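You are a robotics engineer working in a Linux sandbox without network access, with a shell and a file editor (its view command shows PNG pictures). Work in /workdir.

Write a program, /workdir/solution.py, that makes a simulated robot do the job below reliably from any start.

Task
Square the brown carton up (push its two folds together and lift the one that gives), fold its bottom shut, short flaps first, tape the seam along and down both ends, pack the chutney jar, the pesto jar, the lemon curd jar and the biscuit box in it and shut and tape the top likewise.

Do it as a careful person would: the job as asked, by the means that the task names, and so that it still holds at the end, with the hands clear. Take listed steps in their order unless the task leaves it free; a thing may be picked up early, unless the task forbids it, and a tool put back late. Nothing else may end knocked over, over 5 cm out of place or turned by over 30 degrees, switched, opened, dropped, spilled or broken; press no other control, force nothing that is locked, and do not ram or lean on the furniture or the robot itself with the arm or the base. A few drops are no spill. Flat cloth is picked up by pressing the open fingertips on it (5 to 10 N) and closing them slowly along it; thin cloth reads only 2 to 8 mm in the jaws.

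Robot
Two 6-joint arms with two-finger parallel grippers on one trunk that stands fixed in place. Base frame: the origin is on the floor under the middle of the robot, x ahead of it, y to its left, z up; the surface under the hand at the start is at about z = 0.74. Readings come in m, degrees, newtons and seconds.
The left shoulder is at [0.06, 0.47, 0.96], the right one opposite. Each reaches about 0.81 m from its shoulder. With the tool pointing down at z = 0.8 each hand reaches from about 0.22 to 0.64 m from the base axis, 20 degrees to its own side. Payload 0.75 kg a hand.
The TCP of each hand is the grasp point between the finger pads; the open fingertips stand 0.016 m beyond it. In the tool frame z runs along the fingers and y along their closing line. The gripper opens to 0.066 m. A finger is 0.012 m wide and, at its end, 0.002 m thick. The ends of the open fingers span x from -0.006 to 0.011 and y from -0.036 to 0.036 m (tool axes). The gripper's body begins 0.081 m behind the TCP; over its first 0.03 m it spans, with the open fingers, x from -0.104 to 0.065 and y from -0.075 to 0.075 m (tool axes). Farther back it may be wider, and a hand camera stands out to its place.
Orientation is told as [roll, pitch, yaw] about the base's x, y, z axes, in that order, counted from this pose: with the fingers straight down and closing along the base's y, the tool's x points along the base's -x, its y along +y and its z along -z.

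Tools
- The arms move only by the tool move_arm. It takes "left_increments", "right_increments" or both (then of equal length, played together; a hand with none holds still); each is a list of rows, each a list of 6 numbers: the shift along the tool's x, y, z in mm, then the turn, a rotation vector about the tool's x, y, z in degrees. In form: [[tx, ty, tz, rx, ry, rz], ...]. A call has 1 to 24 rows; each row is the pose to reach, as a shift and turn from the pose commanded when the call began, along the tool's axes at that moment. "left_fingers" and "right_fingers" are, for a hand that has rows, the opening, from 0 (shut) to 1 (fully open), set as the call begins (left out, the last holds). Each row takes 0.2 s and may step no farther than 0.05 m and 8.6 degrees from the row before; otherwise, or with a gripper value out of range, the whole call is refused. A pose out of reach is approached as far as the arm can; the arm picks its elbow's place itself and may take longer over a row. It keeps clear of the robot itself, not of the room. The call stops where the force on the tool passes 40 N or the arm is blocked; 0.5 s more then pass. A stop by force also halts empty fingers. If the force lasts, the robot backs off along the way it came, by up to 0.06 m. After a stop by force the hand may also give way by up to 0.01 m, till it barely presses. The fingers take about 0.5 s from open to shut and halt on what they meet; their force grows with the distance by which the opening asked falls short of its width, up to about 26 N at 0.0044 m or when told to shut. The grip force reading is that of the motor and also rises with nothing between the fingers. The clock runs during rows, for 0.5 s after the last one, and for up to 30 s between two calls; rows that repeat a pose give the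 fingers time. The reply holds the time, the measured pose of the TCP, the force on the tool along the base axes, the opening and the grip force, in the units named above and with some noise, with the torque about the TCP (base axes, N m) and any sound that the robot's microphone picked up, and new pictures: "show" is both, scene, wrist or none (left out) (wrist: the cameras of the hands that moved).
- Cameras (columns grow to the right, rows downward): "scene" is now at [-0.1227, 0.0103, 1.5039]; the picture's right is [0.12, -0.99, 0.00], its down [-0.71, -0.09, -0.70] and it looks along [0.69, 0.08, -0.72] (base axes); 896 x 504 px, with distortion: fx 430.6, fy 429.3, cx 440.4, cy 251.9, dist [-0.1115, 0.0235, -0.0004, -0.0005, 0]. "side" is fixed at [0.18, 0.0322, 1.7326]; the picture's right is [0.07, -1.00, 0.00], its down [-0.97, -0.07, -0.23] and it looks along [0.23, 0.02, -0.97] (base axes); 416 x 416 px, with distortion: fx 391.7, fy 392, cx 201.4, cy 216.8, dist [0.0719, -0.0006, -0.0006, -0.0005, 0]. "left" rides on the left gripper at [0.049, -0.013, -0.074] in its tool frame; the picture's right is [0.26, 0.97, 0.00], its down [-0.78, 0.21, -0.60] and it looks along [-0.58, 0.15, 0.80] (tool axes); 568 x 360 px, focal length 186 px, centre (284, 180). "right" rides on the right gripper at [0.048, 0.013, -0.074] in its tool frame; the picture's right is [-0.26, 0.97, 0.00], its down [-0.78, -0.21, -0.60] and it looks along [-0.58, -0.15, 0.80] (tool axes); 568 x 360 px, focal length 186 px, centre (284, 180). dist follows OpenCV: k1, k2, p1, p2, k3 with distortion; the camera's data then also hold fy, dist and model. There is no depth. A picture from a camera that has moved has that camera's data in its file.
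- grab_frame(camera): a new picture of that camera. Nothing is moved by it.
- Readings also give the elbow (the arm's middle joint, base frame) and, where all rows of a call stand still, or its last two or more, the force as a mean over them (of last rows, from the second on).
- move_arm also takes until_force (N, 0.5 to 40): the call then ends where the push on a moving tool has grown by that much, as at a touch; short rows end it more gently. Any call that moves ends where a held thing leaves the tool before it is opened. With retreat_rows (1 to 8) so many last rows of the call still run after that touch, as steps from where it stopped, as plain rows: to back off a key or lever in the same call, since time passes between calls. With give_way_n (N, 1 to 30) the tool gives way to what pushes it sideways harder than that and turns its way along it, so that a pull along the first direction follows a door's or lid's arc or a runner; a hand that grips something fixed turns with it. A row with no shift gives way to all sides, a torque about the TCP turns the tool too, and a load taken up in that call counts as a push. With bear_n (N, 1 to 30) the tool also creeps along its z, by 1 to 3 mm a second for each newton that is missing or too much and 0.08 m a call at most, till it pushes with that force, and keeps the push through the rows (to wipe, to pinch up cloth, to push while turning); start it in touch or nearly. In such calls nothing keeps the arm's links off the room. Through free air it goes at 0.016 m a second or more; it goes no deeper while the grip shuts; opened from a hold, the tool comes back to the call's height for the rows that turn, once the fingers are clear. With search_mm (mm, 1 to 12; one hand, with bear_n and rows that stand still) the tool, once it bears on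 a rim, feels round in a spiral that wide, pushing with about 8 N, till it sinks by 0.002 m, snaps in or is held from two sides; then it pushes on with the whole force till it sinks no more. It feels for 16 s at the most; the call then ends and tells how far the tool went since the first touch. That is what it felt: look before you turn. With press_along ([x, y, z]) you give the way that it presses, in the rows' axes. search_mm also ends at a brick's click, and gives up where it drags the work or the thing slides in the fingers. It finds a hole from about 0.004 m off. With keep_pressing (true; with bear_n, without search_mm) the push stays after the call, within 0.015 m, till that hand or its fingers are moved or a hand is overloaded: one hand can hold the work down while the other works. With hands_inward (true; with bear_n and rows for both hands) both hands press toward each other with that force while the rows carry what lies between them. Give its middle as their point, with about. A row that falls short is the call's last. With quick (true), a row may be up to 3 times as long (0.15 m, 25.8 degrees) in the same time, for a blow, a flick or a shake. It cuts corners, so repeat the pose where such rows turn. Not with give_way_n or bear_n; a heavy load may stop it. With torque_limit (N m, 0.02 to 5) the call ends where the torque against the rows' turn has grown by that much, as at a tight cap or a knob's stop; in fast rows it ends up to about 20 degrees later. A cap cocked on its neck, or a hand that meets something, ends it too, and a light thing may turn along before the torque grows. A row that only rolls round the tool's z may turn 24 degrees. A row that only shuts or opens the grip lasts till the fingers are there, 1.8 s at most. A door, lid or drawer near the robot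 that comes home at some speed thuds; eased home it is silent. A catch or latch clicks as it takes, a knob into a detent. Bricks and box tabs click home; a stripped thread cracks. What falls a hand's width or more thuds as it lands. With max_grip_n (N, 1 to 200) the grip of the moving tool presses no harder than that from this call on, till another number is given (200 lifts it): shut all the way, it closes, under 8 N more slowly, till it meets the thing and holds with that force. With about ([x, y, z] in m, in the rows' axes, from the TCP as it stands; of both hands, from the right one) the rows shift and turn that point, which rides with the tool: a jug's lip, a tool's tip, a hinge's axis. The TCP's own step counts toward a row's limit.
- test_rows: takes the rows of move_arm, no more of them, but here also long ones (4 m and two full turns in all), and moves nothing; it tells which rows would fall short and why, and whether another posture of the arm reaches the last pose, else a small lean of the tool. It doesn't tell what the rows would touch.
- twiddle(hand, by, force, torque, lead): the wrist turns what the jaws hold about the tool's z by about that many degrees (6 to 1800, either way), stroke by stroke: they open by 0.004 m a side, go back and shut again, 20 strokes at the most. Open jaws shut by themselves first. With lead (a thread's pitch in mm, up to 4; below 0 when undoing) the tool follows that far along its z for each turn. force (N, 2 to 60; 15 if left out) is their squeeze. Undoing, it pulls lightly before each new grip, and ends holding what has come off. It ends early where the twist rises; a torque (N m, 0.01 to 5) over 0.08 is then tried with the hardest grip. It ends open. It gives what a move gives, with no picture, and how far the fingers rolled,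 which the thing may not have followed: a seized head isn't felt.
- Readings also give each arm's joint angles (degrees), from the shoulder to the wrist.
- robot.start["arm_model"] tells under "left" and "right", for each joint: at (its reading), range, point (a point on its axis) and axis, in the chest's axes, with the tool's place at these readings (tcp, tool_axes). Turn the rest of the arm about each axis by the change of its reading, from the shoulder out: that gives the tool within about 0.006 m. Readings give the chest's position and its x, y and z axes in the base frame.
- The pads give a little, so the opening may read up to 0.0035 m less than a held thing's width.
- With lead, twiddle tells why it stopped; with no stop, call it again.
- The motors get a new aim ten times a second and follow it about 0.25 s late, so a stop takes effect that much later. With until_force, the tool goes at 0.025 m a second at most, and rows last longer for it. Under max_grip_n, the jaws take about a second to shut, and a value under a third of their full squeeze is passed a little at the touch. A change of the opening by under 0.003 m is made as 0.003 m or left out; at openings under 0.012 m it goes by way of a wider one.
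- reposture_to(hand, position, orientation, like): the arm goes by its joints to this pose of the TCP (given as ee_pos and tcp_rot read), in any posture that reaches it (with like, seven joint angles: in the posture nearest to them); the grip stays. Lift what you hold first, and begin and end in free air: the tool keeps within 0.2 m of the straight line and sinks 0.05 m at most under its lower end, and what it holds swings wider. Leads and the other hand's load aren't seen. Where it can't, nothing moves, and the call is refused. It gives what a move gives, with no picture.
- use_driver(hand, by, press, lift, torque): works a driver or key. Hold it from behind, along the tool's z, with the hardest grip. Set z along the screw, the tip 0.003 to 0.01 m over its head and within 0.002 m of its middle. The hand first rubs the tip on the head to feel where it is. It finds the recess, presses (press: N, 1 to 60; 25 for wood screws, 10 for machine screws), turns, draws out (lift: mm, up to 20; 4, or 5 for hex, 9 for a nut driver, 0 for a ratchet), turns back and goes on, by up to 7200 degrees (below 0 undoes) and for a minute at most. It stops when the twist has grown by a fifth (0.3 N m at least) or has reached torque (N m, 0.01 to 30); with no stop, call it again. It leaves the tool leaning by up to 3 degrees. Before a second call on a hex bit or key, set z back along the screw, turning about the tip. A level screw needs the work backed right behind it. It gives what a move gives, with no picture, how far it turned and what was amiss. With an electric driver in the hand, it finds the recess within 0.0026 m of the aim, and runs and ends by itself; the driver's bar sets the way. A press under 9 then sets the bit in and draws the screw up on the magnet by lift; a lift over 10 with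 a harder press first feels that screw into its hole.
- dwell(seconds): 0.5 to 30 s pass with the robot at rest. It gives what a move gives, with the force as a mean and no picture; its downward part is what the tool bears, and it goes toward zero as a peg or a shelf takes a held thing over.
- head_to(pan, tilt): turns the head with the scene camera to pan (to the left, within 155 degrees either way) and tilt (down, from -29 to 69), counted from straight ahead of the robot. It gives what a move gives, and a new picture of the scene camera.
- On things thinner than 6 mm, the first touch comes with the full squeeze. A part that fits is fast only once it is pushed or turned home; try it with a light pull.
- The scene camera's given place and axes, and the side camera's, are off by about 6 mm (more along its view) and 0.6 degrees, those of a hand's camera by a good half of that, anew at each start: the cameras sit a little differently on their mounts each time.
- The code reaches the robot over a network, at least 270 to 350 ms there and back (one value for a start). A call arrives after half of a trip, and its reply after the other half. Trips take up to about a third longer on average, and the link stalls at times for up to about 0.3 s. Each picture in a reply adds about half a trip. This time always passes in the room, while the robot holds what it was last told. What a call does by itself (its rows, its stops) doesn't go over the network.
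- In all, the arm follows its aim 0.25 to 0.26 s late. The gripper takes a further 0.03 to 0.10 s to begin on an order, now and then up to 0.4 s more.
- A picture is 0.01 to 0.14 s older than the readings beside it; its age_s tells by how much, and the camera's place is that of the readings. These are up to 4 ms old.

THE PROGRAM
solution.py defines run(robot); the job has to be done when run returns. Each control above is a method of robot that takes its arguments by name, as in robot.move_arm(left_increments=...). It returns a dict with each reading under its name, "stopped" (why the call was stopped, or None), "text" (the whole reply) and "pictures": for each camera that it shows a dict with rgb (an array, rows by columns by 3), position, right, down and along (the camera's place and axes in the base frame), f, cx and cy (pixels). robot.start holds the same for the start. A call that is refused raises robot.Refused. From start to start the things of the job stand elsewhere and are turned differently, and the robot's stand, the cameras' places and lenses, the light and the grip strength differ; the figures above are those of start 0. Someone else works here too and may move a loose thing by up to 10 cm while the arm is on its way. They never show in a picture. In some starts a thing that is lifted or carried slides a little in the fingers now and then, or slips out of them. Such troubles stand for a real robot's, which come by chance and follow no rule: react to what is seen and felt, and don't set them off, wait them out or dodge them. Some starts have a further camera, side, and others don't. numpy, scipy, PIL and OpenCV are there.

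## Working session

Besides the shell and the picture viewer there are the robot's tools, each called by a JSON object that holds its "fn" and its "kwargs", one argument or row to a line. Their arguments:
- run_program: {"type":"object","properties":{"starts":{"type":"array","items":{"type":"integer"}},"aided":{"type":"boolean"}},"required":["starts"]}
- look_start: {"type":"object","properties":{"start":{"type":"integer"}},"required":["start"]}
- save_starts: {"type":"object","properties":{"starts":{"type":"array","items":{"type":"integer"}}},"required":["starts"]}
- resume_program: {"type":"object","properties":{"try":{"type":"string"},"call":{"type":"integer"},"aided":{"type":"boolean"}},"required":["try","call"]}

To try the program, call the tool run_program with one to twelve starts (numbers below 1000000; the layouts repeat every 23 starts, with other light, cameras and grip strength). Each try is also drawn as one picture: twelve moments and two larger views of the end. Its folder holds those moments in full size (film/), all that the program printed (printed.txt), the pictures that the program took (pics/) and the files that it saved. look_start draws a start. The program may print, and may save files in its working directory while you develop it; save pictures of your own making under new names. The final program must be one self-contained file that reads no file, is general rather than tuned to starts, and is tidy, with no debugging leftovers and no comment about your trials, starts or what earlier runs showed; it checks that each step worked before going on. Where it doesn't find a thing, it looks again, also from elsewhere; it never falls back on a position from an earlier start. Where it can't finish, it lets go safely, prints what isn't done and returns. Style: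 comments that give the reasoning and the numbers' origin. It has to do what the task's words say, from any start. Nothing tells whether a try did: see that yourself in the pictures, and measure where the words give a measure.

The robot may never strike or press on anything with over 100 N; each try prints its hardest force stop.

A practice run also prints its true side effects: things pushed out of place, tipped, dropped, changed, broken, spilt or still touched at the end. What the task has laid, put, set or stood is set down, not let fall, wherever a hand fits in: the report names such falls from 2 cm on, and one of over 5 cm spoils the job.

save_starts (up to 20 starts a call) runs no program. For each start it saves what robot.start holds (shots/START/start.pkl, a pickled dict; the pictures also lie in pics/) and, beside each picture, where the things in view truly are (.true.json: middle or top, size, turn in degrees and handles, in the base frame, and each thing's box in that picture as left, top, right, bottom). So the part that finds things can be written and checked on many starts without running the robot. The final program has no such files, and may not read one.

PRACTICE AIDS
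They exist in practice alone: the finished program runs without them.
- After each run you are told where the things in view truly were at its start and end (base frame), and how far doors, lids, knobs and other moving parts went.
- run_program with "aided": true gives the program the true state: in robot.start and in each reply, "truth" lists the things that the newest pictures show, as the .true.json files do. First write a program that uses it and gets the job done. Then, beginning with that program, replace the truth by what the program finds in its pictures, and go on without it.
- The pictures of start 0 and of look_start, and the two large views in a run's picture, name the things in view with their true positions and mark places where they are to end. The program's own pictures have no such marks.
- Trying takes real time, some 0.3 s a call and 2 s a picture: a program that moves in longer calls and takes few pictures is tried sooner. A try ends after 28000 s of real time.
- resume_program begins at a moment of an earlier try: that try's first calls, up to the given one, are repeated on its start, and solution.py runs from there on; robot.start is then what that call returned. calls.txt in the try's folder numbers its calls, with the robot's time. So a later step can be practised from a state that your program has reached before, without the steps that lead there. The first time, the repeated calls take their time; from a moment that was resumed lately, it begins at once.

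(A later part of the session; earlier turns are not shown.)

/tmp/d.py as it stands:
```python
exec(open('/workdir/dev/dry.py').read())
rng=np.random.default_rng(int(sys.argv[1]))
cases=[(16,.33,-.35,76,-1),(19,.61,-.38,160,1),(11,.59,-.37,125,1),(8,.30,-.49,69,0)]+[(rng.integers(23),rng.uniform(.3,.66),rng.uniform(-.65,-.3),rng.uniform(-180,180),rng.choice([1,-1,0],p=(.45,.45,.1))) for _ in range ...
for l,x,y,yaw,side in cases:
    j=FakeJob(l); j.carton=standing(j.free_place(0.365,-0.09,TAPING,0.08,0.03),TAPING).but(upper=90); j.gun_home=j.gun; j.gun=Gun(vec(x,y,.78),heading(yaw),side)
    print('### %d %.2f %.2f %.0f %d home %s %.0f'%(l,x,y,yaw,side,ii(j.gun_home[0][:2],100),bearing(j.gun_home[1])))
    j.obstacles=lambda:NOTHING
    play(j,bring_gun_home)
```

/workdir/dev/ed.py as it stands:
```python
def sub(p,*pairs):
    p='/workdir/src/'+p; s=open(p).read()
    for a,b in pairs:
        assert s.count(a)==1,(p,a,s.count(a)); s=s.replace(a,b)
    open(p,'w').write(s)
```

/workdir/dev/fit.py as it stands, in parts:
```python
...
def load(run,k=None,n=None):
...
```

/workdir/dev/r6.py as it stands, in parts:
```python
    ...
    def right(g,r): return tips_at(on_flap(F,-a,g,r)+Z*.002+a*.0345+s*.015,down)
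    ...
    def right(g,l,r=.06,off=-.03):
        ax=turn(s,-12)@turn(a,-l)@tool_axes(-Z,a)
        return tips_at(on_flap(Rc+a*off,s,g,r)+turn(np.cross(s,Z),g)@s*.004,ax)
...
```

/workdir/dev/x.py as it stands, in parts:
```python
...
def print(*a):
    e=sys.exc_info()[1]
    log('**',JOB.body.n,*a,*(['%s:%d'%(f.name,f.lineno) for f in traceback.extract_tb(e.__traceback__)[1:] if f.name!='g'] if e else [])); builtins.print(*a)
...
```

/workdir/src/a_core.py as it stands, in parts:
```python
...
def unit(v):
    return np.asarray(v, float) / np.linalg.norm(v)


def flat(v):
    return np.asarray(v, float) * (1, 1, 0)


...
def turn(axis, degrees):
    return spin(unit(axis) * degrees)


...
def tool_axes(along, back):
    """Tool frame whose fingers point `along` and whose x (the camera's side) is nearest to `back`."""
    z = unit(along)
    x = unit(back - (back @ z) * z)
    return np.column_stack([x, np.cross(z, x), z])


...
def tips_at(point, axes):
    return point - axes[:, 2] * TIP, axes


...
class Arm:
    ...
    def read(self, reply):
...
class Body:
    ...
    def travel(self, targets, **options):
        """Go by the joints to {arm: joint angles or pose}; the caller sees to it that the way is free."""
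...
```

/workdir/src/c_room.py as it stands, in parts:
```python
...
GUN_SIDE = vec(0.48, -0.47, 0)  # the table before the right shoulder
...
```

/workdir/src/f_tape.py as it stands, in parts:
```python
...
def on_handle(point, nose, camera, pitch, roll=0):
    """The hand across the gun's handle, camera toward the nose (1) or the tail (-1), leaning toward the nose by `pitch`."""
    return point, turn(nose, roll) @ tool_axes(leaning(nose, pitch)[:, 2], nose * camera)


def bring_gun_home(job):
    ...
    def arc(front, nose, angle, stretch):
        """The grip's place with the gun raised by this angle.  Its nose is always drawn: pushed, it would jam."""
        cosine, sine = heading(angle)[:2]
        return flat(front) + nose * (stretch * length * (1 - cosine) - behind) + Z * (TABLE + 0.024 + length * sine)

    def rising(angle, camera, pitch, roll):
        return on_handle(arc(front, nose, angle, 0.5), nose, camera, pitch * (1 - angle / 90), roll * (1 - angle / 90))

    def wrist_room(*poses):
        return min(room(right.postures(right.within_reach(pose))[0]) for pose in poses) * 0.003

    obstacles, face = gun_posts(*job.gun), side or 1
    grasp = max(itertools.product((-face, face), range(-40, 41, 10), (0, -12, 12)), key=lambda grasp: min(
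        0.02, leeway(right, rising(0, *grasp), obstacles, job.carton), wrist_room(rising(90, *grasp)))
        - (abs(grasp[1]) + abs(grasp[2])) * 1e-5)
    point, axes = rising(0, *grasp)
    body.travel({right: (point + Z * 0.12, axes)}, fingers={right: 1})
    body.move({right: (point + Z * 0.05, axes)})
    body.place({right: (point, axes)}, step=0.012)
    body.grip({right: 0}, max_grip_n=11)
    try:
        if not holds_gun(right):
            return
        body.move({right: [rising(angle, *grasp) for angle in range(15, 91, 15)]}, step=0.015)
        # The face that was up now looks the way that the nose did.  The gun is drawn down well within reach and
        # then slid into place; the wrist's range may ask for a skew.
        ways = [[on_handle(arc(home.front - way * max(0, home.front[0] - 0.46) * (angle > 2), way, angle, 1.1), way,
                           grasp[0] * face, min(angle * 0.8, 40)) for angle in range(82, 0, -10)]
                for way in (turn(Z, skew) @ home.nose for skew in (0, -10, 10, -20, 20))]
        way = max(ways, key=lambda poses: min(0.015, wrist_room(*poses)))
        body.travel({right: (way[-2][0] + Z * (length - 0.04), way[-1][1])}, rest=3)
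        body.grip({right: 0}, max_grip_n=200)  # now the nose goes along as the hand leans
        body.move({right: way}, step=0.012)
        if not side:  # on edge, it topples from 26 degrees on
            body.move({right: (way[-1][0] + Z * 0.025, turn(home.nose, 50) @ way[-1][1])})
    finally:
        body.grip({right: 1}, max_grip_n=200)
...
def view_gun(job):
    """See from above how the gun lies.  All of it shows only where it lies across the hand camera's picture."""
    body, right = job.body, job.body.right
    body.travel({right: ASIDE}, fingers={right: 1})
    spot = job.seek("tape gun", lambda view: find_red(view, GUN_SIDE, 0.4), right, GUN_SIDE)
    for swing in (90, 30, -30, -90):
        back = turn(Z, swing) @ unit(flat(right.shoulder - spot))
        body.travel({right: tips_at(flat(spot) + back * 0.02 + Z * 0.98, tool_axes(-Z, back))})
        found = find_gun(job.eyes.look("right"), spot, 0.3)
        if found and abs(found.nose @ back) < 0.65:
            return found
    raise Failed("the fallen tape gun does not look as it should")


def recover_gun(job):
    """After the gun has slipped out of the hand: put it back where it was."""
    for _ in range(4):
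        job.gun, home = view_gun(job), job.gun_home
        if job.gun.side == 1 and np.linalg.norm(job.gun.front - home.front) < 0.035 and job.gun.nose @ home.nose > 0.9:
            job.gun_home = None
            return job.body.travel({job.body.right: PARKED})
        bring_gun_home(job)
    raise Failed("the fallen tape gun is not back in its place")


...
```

```bash
cd /workdir; for s in 5 10 16 62; do W=170 N=2000 ./L 130_start$s ' gun \(|STOP|\*\*|->|thud' | grep -v "== "; done 2>&1 | awk '!s[$0]++'
```

```text
---- 130_start5
#89 first gun (393 -420 769) yaw -7 tilt 0 
  -> bring_gun_home (380 -435 769) -8 -1
#109 after gun (384 -447 767) yaw -8 tilt 175 
#111 dropped gun (383 -446 767) yaw -9 tilt 175 
  -> bring_gun_home (367 -426 780) -8 -1
#134 after gun (412 -422 769) yaw -9 tilt 0 
#141 recovered gun (412 -422 769) yaw -9 tilt 0 
  [160] heard: thud
#164 dropped gun (502 -342 1047) yaw 116 tilt 105 (old)
** 174 the fallen tape gun does not look as it should recover_gun:1843 view_gun:1837
** 191 While drops: the fallen tape gun does not look as it should. drops:2573 recover_gun:1843 view_gun:1837
** 198 NOT DONE drops
21:25
---- 130_start10
#138 first gun (622 -584 769) yaw -11 tilt 0 
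  -> bring_gun_home (597 -599 769) -15 -1
#157 after gun (625 -623 767) yaw -25 tilt 175 
#160 dropped gun (625 -621 767) yaw -26 tilt 176 
  -> bring_gun_home (608 -598 780) -26 -1
#183 after gun (639 -595 769) yaw -25 tilt 0 
#190 recovered gun (639 -595 769) yaw -25 tilt 0 (old)
  [208] heard: thud, thud
#212 dropped gun (597 -415 789) yaw 137 tilt 90 
  -> bring_gun_home (613 -419 780) 128 0
#238 after gun (620 -625 769) yaw -48 tilt 0 
#244 recovered gun (620 -625 769) yaw -48 tilt 0 (old)
  [261] heard: thud
#265 dropped gun (607 -515 767) yaw 180 tilt 176 
  -> bring_gun_home (621 -538 780) 180 -1
#290 after gun (629 -633 769) yaw -48 tilt 0 
#296 recovered gun (629 -633 769) yaw -48 tilt 0 (old)
  [313] heard: thud, thud
#317 dropped gun (599 -406 789) yaw 133 tilt 90 
  -> bring_gun_home (615 -412 780) 123 0
#343 after gun (596 -657 769) yaw -71 tilt 0 
  -> bring_gun_home (564 -645 780) -72 1
#367 after gun (629 -636 769) yaw -49 tilt 0 
#373 recovered gun (629 -636 769) yaw -49 tilt 0 (old)
  [390] heard: thud
#394 dropped gun (553 -378 769) yaw -143 tilt 0 
  -> bring_gun_home (558 -354 780) -143 0
#418 after gun (638 -627 769) yaw -44 tilt 0 
  -> bring_gun_home (630 -662 780) -48 1
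STOPPED 431 stopped in row 4 (right hand): the force on the tool passed its limit at 40 N (the readings are from after the bring_gun_home:1816
** 434 stopped in row 4 (right hand): the force on the tool passed its limit at 40 N recover_gun:1847 _w:2556 bring_gun_home:1816 travel:350 move:295 send:321
  -> bring_gun_home (529 -641 780) -116 1
#465 after gun (630 -638 769) yaw -48 tilt 0 
#471 recovered 2 gun (630 -638 769) yaw -48 tilt 0 (old)
** 471 ALL DONE
---- 130_start16
#88 first gun (487 -469 769) yaw 12 tilt 0 
  -> bring_gun_home (470 -485 769) 13 -1
#108 after gun (489 -501 767) yaw 12 tilt 176 
#110 dropped gun (489 -501 767) yaw 12 tilt 176 
  -> bring_gun_home (462 -487 780) 12 -1
#134 after gun (486 -469 769) yaw 12 tilt 0 
#140 recovered gun (486 -469 769) yaw 12 tilt 0 (old)
  [159] heard: thud
#163 dropped gun (549 -543 767) yaw 164 tilt 176 
  -> bring_gun_home (564 -568 780) 163 -1
#185 after gun (494 -472 769) yaw 13 tilt 0 
#191 recovered gun (494 -472 769) yaw 13 tilt 0 (old)
  [210] heard: thud
#214 dropped gun (596 -372 789) yaw 131 tilt 90 
  -> bring_gun_home (618 -377 780) 122 0
#239 after gun (507 -514 769) yaw -3 tilt 0 
  -> bring_gun_home (483 -533 780) -3 1
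#261 after gun (497 -478 769) yaw 12 tilt 0 
#267 recovered gun (497 -478 769) yaw 12 tilt 0 
  [286] heard: thud, thud
#290 dropped gun (809 -403 769) yaw 137 tilt 0 (old)
** 300 the fallen tape gun does not look as it should recover_gun:1843 view_gun:1837
** 317 While drops: the fallen tape gun does not look as it should. drops:2573 recover_gun:1843 view_gun:1837
** 324 NOT DONE drops
---- 130_start62
#102 first gun (487 -469 769) yaw 12 tilt 0 
  -> bring_gun_home (470 -482 769) 13 -1
#122 after gun (486 -499 767) yaw 12 tilt 176 
#124 dropped gun (485 -498 767) yaw 12 tilt 176 
  -> bring_gun_home (459 -483 780) 13 -1
#148 after gun (487 -465 769) yaw 13 tilt 0 
#154 recovered gun (487 -465 769) yaw 13 tilt 0 
  [173] heard: thud
#177 dropped gun (594 -426 767) yaw 154 tilt 176 
  -> bring_gun_home (603 -450 780) 153 -1
#203 after gun (504 -465 769) yaw 13 tilt 0 
#210 recovered gun (504 -465 769) yaw 13 tilt 0 (old)
  [229] heard: thud, thud
#233 dropped gun (584 -431 789) yaw 131 tilt 90 
  -> bring_gun_home (604 -434 780) 122 0
#258 after gun (516 -502 769) yaw -10 tilt 0 
#264 recovered gun (516 -502 769) yaw -10 tilt 0 (old)
  [282] heard: thud
#286 dropped gun (697 -289 769) yaw 118 tilt 0 (old)
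** 296 the fallen tape gun does not look as it should recover_gun:1843 view_gun:1837
** 312 While drops: the fallen tape gun does not look as it should. drops:2573 recover_gun:1843 view_gun:1837
** 319 NOT DONE drops
```

```bash
cd /workdir && CROP=400,60,860,400 SC=0.72 COLS=4 python3 dev/pic.py 130_start5:166,168,170,172 130_start16:292,294,296,298 130_start62:288,290,292,294; ./TR 130_start10 424 433 | cut -c1-120; ./TR 130_start16 290 325 | cut -c1-120
```

```text
(1324, 732)

424 bring_gun_home:1803 r(569 -596 795) lag(1 1 3) F(3 -1 2)
425 bring_gun_home:1804 r(568 -596 746) lag(3 1 2) F(-1 0 3)
426 bring_gun_home:1804 r(572 -596 749) lag(-2 1 -1) F(-11 2 1)
427 bring_gun_home:1805 r(573 -596 749) lag(-2 1 -1) F(2 -0 -1)
428 bring_gun_home:1805 r(573 -595 749) lag(-2 1 -1) F(2 -1 -1) g23.0
429 bring_gun_home:1809 r(653 -692 1018) lag(11 -7 10) F(-9 3 -7) g22.1
430 bring_gun_home:1809 r(662 -701 1021) lag(2 2 7) F(-3 2 -3) g21.8
431 bring_gun_home:1816 r(648 -667 981) lag(-190 198 66) F(-13 3 -8) g21.8
432 bring_gun_home:1822 r(649 -671 985) lag(-1 4 -4) F(9 -4 -4) g21.8
433 bring_gun_home:1822 r(651 -669 996) lag(-3 2 -14) F(16 -5 4)

291 view_gun:1829 r(371 -469 1065) lag(0 -1 1) F(6 -1 2)
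293 view_gun:1833 r(804 -417 977) lag(1 1 3) F(1 0 3)
295 view_gun:1833 r(786 -409 985) lag(0 2 -5) F(2 1 -4)
297 view_gun:1833 r(784 -388 985) lag(0 1 -4) F(20 2 1)
299 view_gun:1833 r(801 -377 975) lag(-0 0 5) F(14 2 1)
301 let_go:2332 l(371 470 1067) lag(0 -0 -0) F(-3 1 -4) r(800 -376 973) lag(0 -1 2) F(10 2 0)
302 let_go:2335 r(761 -382 1009) lag(1 0 1) F(16 2 1)
303 let_go:2338 l(300 268 1066) lag(-1 2 -0) F(2 -2 3)
305 let_go:2338 r(340 -257 1061) lag(-41 -12 5) F(6 4 2)
306 let_go:2338 r(299 -269 1064) lag(-1 -0 1) F(6 4 1)
308 view_gun:1829 r(372 -470 1065) lag(-0 0 1) F(1 -1 -1)
310 view_gun:1833 r(803 -416 976) lag(2 0 4) F(-7 -0 1)
312 view_gun:1833 r(786 -409 987) lag(1 1 -7) F(-0 -0 -4)
314 view_gun:1833 r(784 -387 985) lag(1 -1 -5) F(20 2 1)
316 view_gun:1833 r(801 -376 976) lag(0 -0 4) F(10 1 3)
318 let_go:2332 l(299 270 1066) lag(-0 -0 -0) F(0 -1 -0) r(799 -375 971) lag(1 -0 5) F(13 1 1)
319 let_go:2335 r(760 -381 1011) lag(1 0 -1) F(16 1 1)
320 let_go:2338 l(299 270 1066) lag(-0 -0 -0) F(-2 0 -3)
322 let_go:2338 r(340 -258 1062) lag(-41 -11 4) F(6 4 2)
323 let_go:2338 r(300 -270 1065) lag(-1 0 0) F(6 4 2)
```

View /workdir/v/m.png

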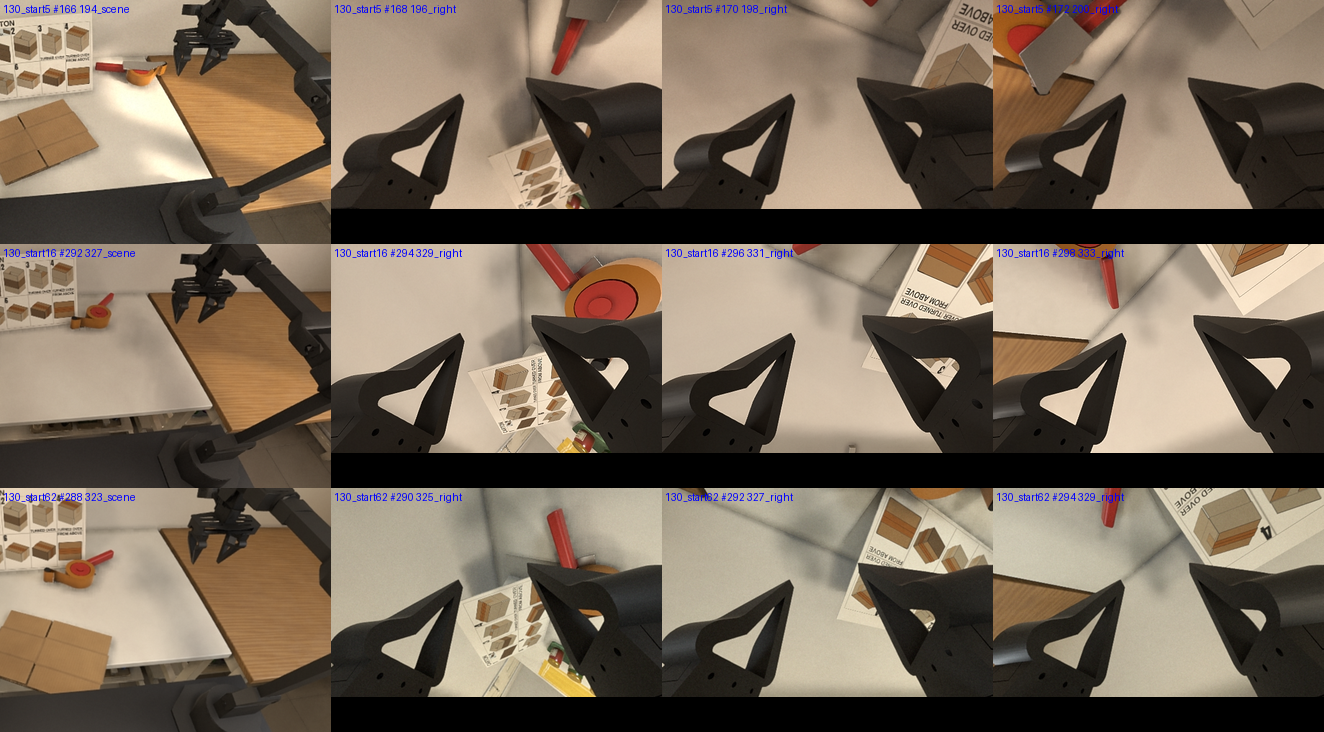

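```bash
cd /workdir && python3 - <<'E'
exec(open('dev/view.py').read())
h=pickle.load(open('/workdir/runs/130_start16/hist.pkl','rb'))
for k in h:
    s=pickle.loads(h[k]); t=s['T'].get('brown carton'); print(k,s['n'],t and (t['centre'],t['yaw'],t['tilt'],t['at']))
E
CROP=200,100,700,460 SC=0.66 COLS=4 python3 dev/pic.py 130_start16:88,110,140,163,191,214,267,290
```

```text
get_ready 0 None
drop0 88 ([0.414, -0.101, 0.742], -108.0, 0, 88)
rec0 110 ([0.414, -0.101, 0.742], -108.0, 0, 110)
drop1 140 ([0.414, -0.101, 0.742], -108.0, 0, 140)
take_gun 140 ([0.414, -0.101, 0.742], -108.0, 0, 140)
rec1 163 ([0.406, -0.097, 0.742], -109.0, 0, 163)
drop2 191 ([0.406, -0.097, 0.742], -109.0, 0, 191)
take_gun' 191 ([0.406, -0.097, 0.742], -109.0, 0, 191)
rec2 214 ([0.408, -0.081, 0.742], -121.0, 0, 214)
drop3 267 ([0.408, -0.081, 0.742], -121.0, 0, 267)
take_gun'' 267 ([0.408, -0.081, 0.742], -121.0, 0, 267)
rec3 290 ([0.414, 0.265, 0.085], -117.0, 11, 290)
let_go 300 ([0.414, 0.265, 0.085], -117.0, 11, 300)
let_go' 317 ([0.413, 0.265, 0.085], -117.0, 11, 317)
end 324 ([0.413, 0.265, 0.085], -117.0, 11, 324)
(1320, 474)
```

View /workdir/v/m.png

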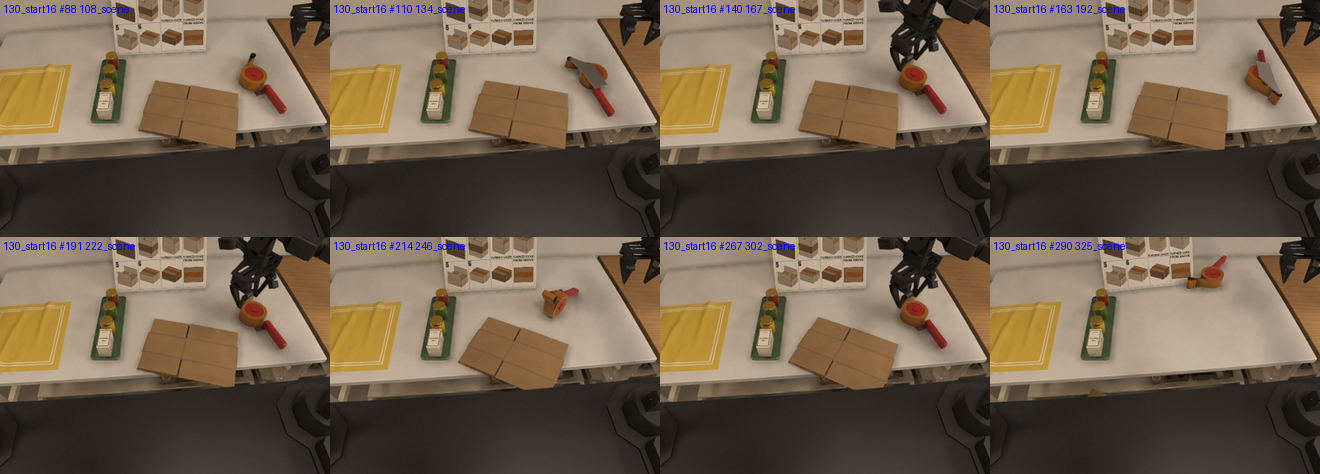

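```bash
cd /workdir && python3 - <<'E'
exec(open('/workdir/dev/ed.py').read())
sub('f_tape.py',
('''        return on_handle(arc(front, nose, angle, 0.5), nose, camera, pitch * (1 - angle / 90), roll * (1 - angle / 90))
''','''        stretch = np.clip(((GUN_SIDE - front) @ nose + behind) / length, -0.3, 0.6)
        return on_handle(arc(front, nose, angle, stretch), nose, camera, pitch * (1 - angle / 90), roll * (1 - angle / 90))
'''),
('range(-40, 41, 10), (0, -12, 12))','range(-40, 41, 10), range(-24, 25, 12))'),
('for skew in (0, -10, 10, -20, 20))]','for skew in (0, -7, 7, -14, 14))]'),
('job.gun.nose @ home.nose > 0.9:','job.gun.nose @ home.nose > 0.95:'),
('''    for swing in (90, 30, -30, -90):
        back = turn(Z, swing) @ unit(flat(right.shoulder - spot))
        body.travel({right: tips_at(flat(spot) + back * 0.02 + Z * 0.98, tool_axes(-Z, back))})
''','''    out = flat(spot - right.shoulder)
    over = flat(right.shoulder) + unit(out) * min(np.linalg.norm(out), 0.54) + Z * 0.98  # farther out, the hand would lean
    for swing in (90, 30, -30, -90):
        back = turn(Z, swing) @ -unit(out)
        body.travel({right: tips_at(over + back * 0.02, tool_axes(-Z, back))})
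'''))
E
MO=1.1 python3 /tmp/d.py 0 50 | cut -c1-180 | grep -B1 -v -E '^(###|== b)' | head -30; cat src/e_flaps.py
```

```text
### 19 0.61 -0.38 160 1 home (52 -50) 2
bring_gun_home:112 r    3   66   38    8   62 -159 (698 -409 749) room 4 q5 62 step 1 rad 0.59 sp 590 m1.07 
bring_gun_home:117 r   14   28   53    0   99 -146 (537 -353 1028) room 6 q5 64 step 5 rad 0.49 sp 596 m1.07 
--
### 22 0.65 -0.64 131 0 home (50 -48) 6
bring_gun_home:112 r  -15   68   42  -34   41   55 (714 -721 752) room 2 q5 41 step 1 rad 0.58 sp 583 m1.09 
bring_gun_home:117 r  -12   40   33    0  100   37 (597 -586 1028) room 4 q5 43 step 4 rad 0.52 sp 596 m1.09 
--
### 21 0.64 -0.60 170 -1 home (49 -45) 25
bring_gun_home:112 r  -12   68   38    2   44   -3 (741 -615 750) room 2 q5 44 step 1 rad 0.59 sp 589 m1.09 
bring_gun_home:117 r  -13   38   35    0  107   -3 (568 -585 1028) room 4 q5 46 step 4 rad 0.52 sp 594 m1.09 
--
### 0 0.31 -0.38 5 0 home (51 -50) -14
bring_gun_home:110 r    0  -16  148   26   63  159 (213 -386 870) room 16 q5 63 step 3 rad 0.20 sp 444 m0.43  own -0.006
bring_gun_home:111 r    0   -0  153   33   45  146 (213 -386 800) room 20 q5 45 step 6 rad 0.20 sp 213 m0.30  own -0.006
bring_gun_home:112 r    0   14  153   44   34  132 (213 -386 750) room 25 q5 34 step 3 rad 0.20 sp 198 m0.36  plat 0.011 own -0.006
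bring_gun_home:130 r    8  -20  141   17   65  175 (242 -386 900) room 0 q5 36 step 6 rad 0.20 sp 258 m0.34  plat 0.015 own -0.005
FAILED the right arm cannot reach [ 0.244 -0.39   0.97 ] bring_gun_home:131 move:294 aim:35 aim:195
--
### 10 0.59 -0.43 165 1 home (59 -60) -14
bring_gun_home:112 r   -1   62   46   11   60 -170 (685 -451 749) room 5 q5 60 step 1 rad 0.58 sp 579 m1.05 
bring_gun_home:117 r    7   21   64    0   95 -158 (519 -411 1028) room 6 q5 62 step 4 rad 0.46 sp 587 m1.05 
--
### 13 0.65 -0.45 -178 -1 home (49 -51) -17
bring_gun_home:112 r    2   66   42    0   42   -1 (751 -446 750) room 4 q5 42 step 1 rad 0.58 sp 584 m1.08 
bring_gun_home:117 r    2   36   39    0  105   -0 (576 -453 1028) room 5 q5 45 step 3 rad 0.52 sp 596 m1.08 


# ----------------------------------------------------------------------------
# Folding the upper flaps.  They spring back to half their angle, and the empty carton slides at 0.5 N, so a
# hand always holds what is folded and takes up the other one's push.
# ----------------------------------------------------------------------------
def squared(carton):
    """The standing carton, exactly level and square."""
    along = unit(flat(carton.along))
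    return carton.but(axes=np.column_stack([along, np.cross(Z, along), Z]), corner=90.0)


def on_flap(carton, side, angle, radius, clear=0.0):
    """The point `clear` off the outer face of a flap that is bent by `angle`, `radius` from its crease."""
    crease, outward = carton.crease(side)
    return crease + turn(np.cross(outward, Z), angle) @ (Z * radius + outward * clear)


def against(carton, side, angle):
    """The direction that folds this flap further."""
    return on_flap(carton, side, angle, 0, -1) - carton.crease(side)[0]


def nip(carton, side, angle, back, tilt, offset):
    """The hand that pinches a flap, leaning by `tilt` in its plane toward `back`, where its camera is."""
    flap = on_flap(carton, side, angle, 1) - carton.crease(side)[0]
    s, c = np.sin(np.radians(tilt)), np.cos(np.radians(tilt))
    return tips_at(on_flap(carton, side, angle, 0.034) + back * offset, tool_axes(-flap * c - back * s, back * c - flap * s))


def backed(pose, by):
    return pose[0] - pose[1][:, 2] * by, pose[1]


def check_unmoved(job, doubt):
    """With the hands poised over it, see that nobody has moved the carton while they were on their way."""
    before = job.carton
    if np.linalg.norm(job.locate(doubt).crease(NEAR)[0] - before.crease(NEAR)[0]) > 0.008:
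        raise Failed("the carton has been moved")


def take_flaps(job, holds):
    """Pinch flaps with {arm: function that gives its pose on a carton}.  Returns the carton as last seen."""
    body = job.body
    for _ in range(3):
        for arm, hold in holds.items():
            body.travel({arm: backed(hold(job.carton), 0.07)}, fingers={arm: 0.8})
        carton = job.locate(STANDING)
        body.place({arm: backed(hold(carton), 0.05) for arm, hold in holds.items()})
        body.move({arm: hold(carton) for arm, hold in holds.items()}, step=0.015)
        body.grip(dict.fromkeys(holds, 0))
        if all(map(holds_card, holds)):
            return carton
        leave_flaps(body, *holds)
    raise Failed("the hands do not get hold of the flaps")


def leave_flaps(body, *arms):
    body.grip(dict.fromkeys(arms, 0.7))
    body.move({arm: backed(arm.goal, 0.06) for arm in arms})


def loosen_short_flaps(job):
    """Bend each stiff short flap in a pinch: a push would shear the open tube."""
    body, right = job.body, job.body.right
    for side in (FAR, NEAR):
        def hold(carton, angle=None):
            back = np.cross(Z, carton.wall(NEAR)[1])
            return nip(carton, side, carton.upper[side] if angle is None else angle, back, 15, -0.015)

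        if job.carton.upper[side] < 30:
            carton = take_flaps(job, {right: hold})
            body.move({right: [hold(carton, angle) for angle in (10, 20, 31, 42, 33, 25)]}, step=0.01, swing=4)
            leave_flaps(body, right)
            job.carton.upper[side] = 18
    job.locate(STANDING)


def on_short_flaps(body, carton, angle, reach):
    """Each hand's pose and its way to push: the left one's shut tips, which lead, on the near flap, and one of
    the right one's open fingers on the far flap, in the end `reach` from its crease.
    """
    lead = np.clip(1.2 * angle, angle, 92)
    near = on_flap(carton, NEAR, lead, np.interp(lead, (-42, -15, 30), (0.07, 0.06, 0.05)), 0.005)
    far = on_flap(carton, FAR, angle, np.interp(angle, (-42, -15, 45, 60), (0.066, 0.058, 0.058, reach)))
    poses = {body.left: tips_at(near, leaning(-carton.along, np.interp(lead, (-25, 30, 60, 90), (65, 40, 40, 50)))),
             body.right: tips_at(far + carton.axes @ vec(0.0345, 0.018, 0.002), tool_axes(-Z, carton.side))}
    return poses, {body.left: against(carton, NEAR, lead), body.right: against(carton, FAR, angle)}


def push_short_flaps(body, carton, angle, reach):
    """Push both short flaps from `angle` on.  Tells whether they lie level.

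    In a tube that is not quite square their corners wedge against the long flaps.  That would square the
    tube, did the push not pin it to the table: so wherever the push passes some 15 N, the hands let up.
    """
    jams = 0
    while jams < 4:
        poses, ways = on_short_flaps(body, carton, angle, reach)
        body.move(poses, push={arm: way * 4 for arm, way in ways.items()}, step=0.01)
        if any(arm.lag @ way > 0.013 for arm, way in ways.items()):
            body.move({arm: (arm.pose[0] - way * 0.002, arm.goal[1]) for arm, way in ways.items()},
                      push=dict.fromkeys(ways, 0 * Z), step=0.015)
            angle, jams = min(angle + 3, 88), jams + 1
        elif angle < 88:
            angle = min(angle + (18 if angle < 30 else 10), 88)
        else:
            return True
    return False


def fold_short_flaps(job):
    """Push the short flaps in against each other, which squares the tube, and leave the right hand holding both.

    Their edges end up 50 mm apart, and its open fingers span 70: it has to be within 5 mm of the middle,
    and 10 mm or more right of the seam, to leave the left flap room.
    """
    body = job.body
    left, right = body.arms
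    carton, reach = squared(job.locate(STANDING)), 0.066
    angle = min(*carton.upper[:2], 45) - 14
    poses = on_short_flaps(body, carton, angle, reach)[0]
    for arm in (right, left):
        body.travel({arm: (poses[arm][0] + Z * 0.05, poses[arm][1])}, fingers={arm: arm is right})
    check_unmoved(job, STANDING)
    for tolerance in (0.004, 0.004, 0.005, 0.006, 0.006):
        body.place(on_short_flaps(body, carton, angle, reach)[0], step=0.015)
        if push_short_flaps(body, carton, angle + 18, reach):
            carton = squared(job.locate(HELD, guess=carton.but(upper=(100, 90, *carton.upper[2:]))))
            miss = (carton.mouth - right.tips) @ carton.along
            if max(abs(miss), 0.014 + (carton.mouth - right.tips) @ carton.side) < tolerance:
                break
            way_back, sprung, reach = (72, 56, 40), (52, 48), np.clip(reach + miss / 2, 0.06, 0.07)
        else:
            way_back, sprung = (56, 35, 14), (30, 35)
        # The fingers do not slide on the flaps but drag the carton, so they have to let go to be set anew.
        stages = [on_short_flaps(body, carton, stage, reach)[0] for stage in way_back]
        body.move({arm: [poses[arm] for poses in stages] for arm in body.arms}, push=dict.fromkeys(body.arms, 0 * Z), step=0.012)
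        carton, angle = squared(job.locate(HELD, guess=carton.but(upper=(*sprung, *carton.upper[2:])))), way_back[-1]
    else:
        raise Failed("the short flaps do not come to rest under the right hand")
    a = carton.along
    body.move({left: [left.shifted(Z * 0.03 + a * 0.02), left.shifted(Z * 0.11 + a * 0.08)]}, push={left: 0 * Z})
    body.move({right: right.shifted(-Z * 0.003)}, push={right: -Z * 5})
    body.move({left: left.shifted(Y * 0.12 + Z * 0.04)})
    body.travel({left: PARKED})
    job.carton.upper[:2] = 90


def push_flap(job, arm, side, hand, stages):
    """Fold a long flap through stages of angle and force.  The fingertips' lag tells when it jams."""
    for angle, force in stages:
        way = against(job.carton, side, angle)
        job.body.move({arm: hand(angle)}, push={arm: way * force}, step=0.01)
        if arm.lag @ way > 0.022:
            raise Failed("a long flap jams")
        job.carton.upper[side] = np.clip(angle, job.carton.upper[side], 90)


def check_shut(job, arm):
    """Fingertips that press on shut flaps are 7 mm over the short flaps' creases, and up to 8 more as they lean."""
    if not 0 < arm.tips[2] - job.carton.mouth[2] < 0.019:
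        raise Failed("a long flap does not lie flat")


def fold_left_flap(job):
    """Half shut, the left flap keeps the short ones down, and the right hand can leave from under it.

    That has to wait till the flap all but meets its fingers: on a steeper one the push would slide the carton away.
    """
    body = job.body
    left, right = body.arms
    carton = squared(job.locate(HELD))
    a, s = carton.along, carton.side

    def hand(angle):
        lean = np.clip(142 - angle, 50, 78)  # low, to pass under the right hand; turned, to reach farther
        return tips_at(on_flap(carton, LEFT, angle, np.interp(angle, (-48, -20), (0.07, 0.063)), 0.004),
                       tool_axes(leaning(turn(Z, 16) @ s, lean)[:, 2], a))

    first = min(carton.upper[LEFT], -8) - 22
    point, axes = hand(first)
    body.travel({left: (point + Z * 0.05 - s * 0.03, axes)}, fingers={left: 0})
    body.place({left: hand(first)})
    last = np.interp((right.tips - carton.mouth) @ s, (0.005, 0.016), (52, 64))
    push_flap(job, left, LEFT, hand, ((-20, 3), (-5, 3), (5, 3), (15, 3), (25, 3), (35, 3), (45, 4), (last - 6, 4), (last, 4)))
    if (job.locate(HELD).centre - carton.centre) @ s > 0.012:
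        raise Failed("the left flap jams, and the carton slides")
    # Pressed harder sideways than down, the carton would shoot away as the right hand lets go.
    body.move({left: left.shifted(-s * np.clip(left.lag @ (s + Z) - 0.002, 0, 0.008))})
    body.move({right: right.shifted(Z * 0.1 + s * 0.02)}, push={right: 0 * Z})
    push_flap(job, left, LEFT, hand, ((75, 4), (90, 4), (97, 6)))  # from 10 N on, shut fingertips pierce the card
    check_shut(job, left)


def fold_right_flap(job):
    body, right = job.body, job.body.right
    body.move({right: right.shifted(job.carton.side * 0.08 + Z * 0.02)}, fingers={right: 0})
    carton = squared(job.locate(HELD))
    a, s = carton.along, carton.side

    def hand(angle):
        axes = turn(s, -12) @ turn(a, -np.interp(angle, (-45, -15, 12), (55, 48, 30))) @ tool_axes(-Z, a)
        return tips_at(on_flap(carton, RIGHT, angle, np.interp(angle, (-45, -15), (0.07, 0.06)), 0.004) - a * 0.03, axes)

    first = min(carton.upper[RIGHT], 0) - 16
    point, axes = hand(first)
    body.travel({right: (point + Z * 0.05, axes)})
    body.place({right: hand(first)}, step=0.015)
    # A crease that has never been bent takes 7 N at about 16 degrees.
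    stages = (-15, 3), (3, 4), (12, 7), (20, 7), (30, 5), (45, 4), (60, 4), (75, 4), (90, 4), (94, 6)
    push_flap(job, right, RIGHT, hand, [stage for stage in stages if stage[0] > first + 5])
    check_shut(job, right)


def is_shut(carton):
    """Left alone, long flaps that no tape holds spring up to 55 degrees at the most."""
    return carton.upper[2:].min() > 75


def hold_seam(job):
    """The left hand lets its flap spring up and comes down on it again, open, astride the seam's near end."""
    body = job.body
    left, right = body.arms
    carton = squared(job.locate(HELD))
    a, s = carton.along, carton.side

    def hand(angle, radius, roll=12):
        axes = turn(a, roll) @ leaning(-a, 35)  # rolled, so that the left finger comes down first
        return tips_at(on_flap(carton, LEFT, angle, radius, 0.005) + a * 0.062 + axes[:, 1] * np.sign(axes[:, 1] @ s) * 0.034, axes)

    if left.push.any():
        body.move({left: [left.shifted(Z * 0.03 - s * 0.005), left.shifted(Z * 0.07 - s * 0.04)]}, push={left: 0 * Z}, step=0.012)
        body.move({left: left.shifted(Z * 0.03 + a * 0.04)}, fingers={left: 1})
    point, axes = hand(25, 0.055)
    body.travel({left: (point + Z * 0.03, axes)}, fingers={left: 1})
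    body.place({left: hand(28, 0.055)}, step=0.015)
    body.move({left: [hand(50, 0.052), hand(70, 0.048), hand(88, 0.044)]}, push={left: -Z * 3}, step=0.01)
    body.move({left: hand(96, 0.042, 0)}, push={left: -Z * 9}, step=0.01)
    if right.push.any():
        body.move({right: right.shifted(Z * 0.1 + s * 0.05)}, push={right: 0 * Z})
        body.move({right: right.shifted(Z * 0.05 + s * 0.05)}, fingers={right: 1})
    check_shut(job, left)
    if not is_shut(job.locate(HELD, guess=job.carton.but(upper=90))):
        raise Failed("the long flaps do not lie flat")


def fold_flaps(job):
    """Shut the upper end.  Long flaps that have been folded before keep the short ones down by themselves."""
    if job.carton.upper[2:].max() < 44:
        if job.carton.lower.min() < 45:
            loosen_short_flaps(job)
        fold_short_flaps(job)
    if not is_shut(job.carton):
        fold_left_flap(job)
        fold_right_flap(job)
    hold_seam(job)
```

```bash
cd /workdir && grep -n "within_reach" src/*.py | cut -c1-150; sed -n '/^def lift_tube/,$p' src/d_square.py
```

```text
src/a_core.py:164:        found = self.postures(self.within_reach(pose))
src/a_core.py:172:    def within_reach(self, pose):
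src/a_core.py:280:        paths = {arm: [arm.within_reach(pose) for pose in ([path] if isinstance(path, tuple) else path)]
src/f_tape.py:29:        low, high = (arm.postures(arm.within_reach((point + Z * (TABLE + z), axes)))[0] for z in (0.026, 0.25))
src/f_tape.py:103:        return min(room(right.postures(right.within_reach(pose))[0]) for pose in poses) * 0.003
def lift_tube(job, place):
    """Take the lying tube by its upper bottom flap and let it hang bottom up."""
    body, right = job.body, job.body.right
    push_ahead(job)
    for _ in range(3):
        body.move({right: roof_grasp(job.carton, 0.03, 0.11, 75)}, fingers={right: 0.65})
        tube = job.locate(LYING)
        way = [roof_grasp(tube, *stage) for stage in ROOF_WAY]
        body.place({right: way[0]}, step=0.02, swing=4)
        body.place({right: way[1:]}, step=0.012, swing=4)
        body.grip({right: 0})
        if holds_card(right):
            break
        body.grip({right: 0.65})
        body.move({right: way[1::-1]}, step=0.012, swing=4)
    else:
        raise Failed("the right hand does not get hold of the tube's flap")
    job.aloft = right,
    # Turning about the level long edge keeps the tube's weight from shearing it.
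    hung = long_flaps(body, place + vec(-0.035, -0.05, 0), -112, tube.corner)[right]
    body.place({right: [roof_grasp(tube, -0.01, 0.07, 32), roof_grasp(tube, -0.02, 0.135, 50),
                        roof_grasp(tube, -0.02, 0.18, 90), hung]}, step=0.015, swing=4)
    job.locate(HANGING, guess=tube.carried(roof_grasp(tube, 0, 0, 0), right.pose))


def lift_standing_tube(job, place):
    """Take a tube that already stands, but askew, by its right flap."""
    body, right = job.body, job.body.right
    tube = take_flaps(job, {right: lambda carton: nip(carton, RIGHT, carton.upper[RIGHT], carton.along, 0, 0.02)})
    job.aloft, start = (right,), right.pose
    hung = long_flaps(body, place + vec(-0.02, -0.02, 0), np.interp(tube.corner, (30, 90), (-115, -155)), tube.corner)[right]
    body.place({right: [right.shifted(Z * 0.02), hung]}, step=0.012, swing=4)
    job.locate(HANGING, guess=tube.carried(start, right.pose))


def bend_square(job, place):
    """The left hand takes the other long flap, both bend the hanging tube square, and the right sets it down."""
    body = job.body
    left, right = body.arms
    for _ in range(3):
        along = unit(flat(job.carton.along))
        point, axes = pinch(job.carton.crease(LEFT)[0] - along * 0.04, np.cross(along, Z), 0, along)
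        # Wider open, the inner finger would land on the short flap next to this one.
        body.travel({left: (point + Z * 0.06 + Y * 0.02, axes)}, fingers={left: 0.42})
        body.place({left: (point + Z * 0.045, axes)})
        body.move({left: (point, axes)}, step=0.015)
        body.grip({left: 0})
        if holds_card(left) and left.lag[2] > -0.008:
            break
        body.grip({left: 0.42})
        body.move({left: left.shifted(Z * 0.07)})
        job.locate(HANGING, left)
    else:
        raise Failed("the left hand does not get hold of the tube's flap")
    # The creases spring back by about 47 degrees: bent to their limit of 135 they leave the tube square.
    # A crease is stiff till it has once been bent by 20 degrees.  The left flap is loosened here, for a
    # push to fold it later; the right one stays stiff, for the short flaps to square the tube against.
    for x, y, yaw, corner, spreads in (
            (-0.025, -0.03, -135, 60, (5, 5)), (-0.015, 0, -160, 90, (20, 5)), (-0.015, 0.01, -178, 112, (40, 5)),
            (-0.015, 0.01, -180, 118, (68, 5)), (-0.015, 0.01, -177, 148, (52, 5)), (-0.015, 0.01, -175, 122, (30, 5)),
            (-0.025, 0.02, -172, 104, (-8, 6))):
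        if corner > min(job.carton.corner, 89):
            body.move(long_flaps(body, place + vec(x, y, 0), yaw, corner, spreads), step=0.01, swing=4)
    body.grip({left: 0.7})
    body.move({left: left.shifted(Z * 0.05 + Y * 0.03)})
    body.travel({left: PARKED})


def set_down(job, place):
    """The right hand, which holds the right long flap, stands the tube on `place`."""
    body, right = job.body, job.body.right
    over = long_flaps(body, place, bearing(TAPING), 90)[right]
    body.place({right: over}, step=0.01, swing=4)
    stood = standing(place, TAPING).but(upper=np.maximum(job.carton.upper, 0))
    tube = job.locate(HANGING, guess=stood.changed(changes(height=0.02)))
    body.move({right: right.shifted(flat(place - tube.centre) - Z * 0.008)}, step=0.01)
    body.feel({right: -Z}, 0.025, lag=0.002, step=0.003)
    job.aloft = ()
    body.grip({right: 0.7})
    body.move({right: right.shifted(Z * 0.06)})
    job.locate(STANDING, guess=stood.but(corner=tube.corner))


def sight_flat(job, view):
    """Seek the flat carton all over the table."""
    carton, shares = job.eyes.fit(view.search(lying(vec(0.46, -0.08, 0), -Y), 120, 60), FLAT, [view])
    job.carton = carton if shares[0] > 0.6 else None
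    return job.carton


def get_ready(job):
    """Find the things, bring the flat carton between the hands and calibrate on it."""
    body = job.body
    for arm in body.arms:
        body.reposture(arm, ASIDE)
    body.call("head_to", pan=-5, tilt=52)  # the head then stays, so that its camera's calibration holds
    job.survey()
    job.seek("carton", lambda view: sight_flat(job, view), body.right, vec(0.45, -0.15, 0))
    drag_flat(job, squaring_place(job), 0.04)
    calibrate(job)
    job.survey()


def bottom_up(job):
    """The carton as it is to stand while its bottom is shut."""
    return standing(job.free_place(0.365, -0.09, TAPING, 0.08, 0.03), TAPING)


def astray(carton, goal):
    return max(np.linalg.norm(flat(carton.crease(end)[0] - goal.crease(end)[0])) for end in (NEAR, FAR))


def square_up(job):
    """Make a square tube of the carton and stand it bottom up."""
    place = flat(bottom_up(job).centre) + Z * TABLE
    bending = vec(0.345, place[1] + 0.01, TABLE)
    if job.carton.up[2] < 0.5:
        open_tube(job)
        lift_tube(job, bending)
    else:
        lift_standing_tube(job, bending)
    if job.carton.upper[FAR] < 30:  # folded short flaps would be in the way
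        bend_square(job, bending)
    set_down(job, place)
    if abs(job.carton.corner - 90) > 15:
        raise Failed("the tube does not stay square")
```

```bash
cd /workdir && cat src/g_turn.py | sed -n '/^def spread_flaps/,$p'; CROP=250,60,620,340 SC=1.2 COLS=3 python3 dev/pic.py 127_start138:153,154,163; W=200 N=3000 ./L 127_start138 'lift_tube|bend_square|\*\*' | head -20
```

```text
def spread_flaps(job):
    """Carry the carton by its long flaps to where it is packed, and bend all four flaps out by 55 degrees.

    They come back to about 27, which lets the hand in.  Opposite flaps are bent together, or the carton would rise.
    """
    goal, raised = for_packing(job), changes(height=0.008)
    carton = take_both(job, long_hold)
    bend_both(job, long_hold, [(carton.changed(raised), -10), (goal.changed(raised), -15), (goal, -35), (goal, -56), (goal, -28)])
    job.locate(STANDING, guess=goal.but(upper=(*carton.upper[:2], -26, -26)))
    carton = take_both(job, short_hold)
    bend_both(job, short_hold, [(carton, angle) for angle in (-15, -30, -42, -54, -40, -28)])
    if job.locate(STANDING, guess=carton.but(upper=-26)).upper.max() > -15:
        raise Failed("the top flaps do not stay spread")


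def draw_to(job, goal):
    """Slide the upright carton by its spread long flaps till it stands like `goal`."""
    for _ in range(4):
        if astray(job.carton, goal) < 0.025:
            return
        carton = take_both(job, long_hold)
        bend_both(job, long_hold, [(carton, -22), (goal, -22)])
        job.locate(STANDING, guess=goal.but(upper=carton.upper))
    raise Failed("the carton does not follow the hands")
(1332, 281)
---- 127_start138
== lift_tube call 128 t 230
#130 lift_tube:1295 sh(96) T (463 -120 779) yaw -74 tilt 90 c28 u(-0 0 0 0) | d(2 0 -0) r(0 0 0) c1 u(0 1 1 -1)
#140 lift_tube:1311 sh(99) T (318 -135 874) yaw -114 tilt 6 c25 u(-0 0 -3 0) | d(5 -0 1) r(0 1 1) c1 u(1 3 4 -1)
#151 bend_square:1340 sh(97 79) T (318 -138 870) yaw -114 tilt 7 c27 u(-0 -1 -1 -1) | d(5 0 3) r(-0 1 0) c0 u(-0 5 4 3)
#162 bend_square:1340 sh(98 74) T (309 -135 869) yaw -114 tilt 4 c28 u(-0 -0 -2 -1) | d(6 0 2) r(-0 1 0) c0 u(-0 4 3 4)
#173 bend_square:1340 sh(96 76) T (308 -135 868) yaw -113 tilt 3 c28 u(-0 -1 -2 -1) | d(6 0 2) r(-1 0 0) c0 u(0 4 3 4)
** 173 While squaring the carton up: the left hand does not get hold of the tube's flap. square_up:1411 bend_square:1342
** 395 While shutting and taping the bottom: the tape does not take. seal:1908 lay_tape:1845
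** 589 While shutting and taping the bottom: the tape does not cover the seam and both ends. seal:1910
** 1142 ALL DONE
21:28
```

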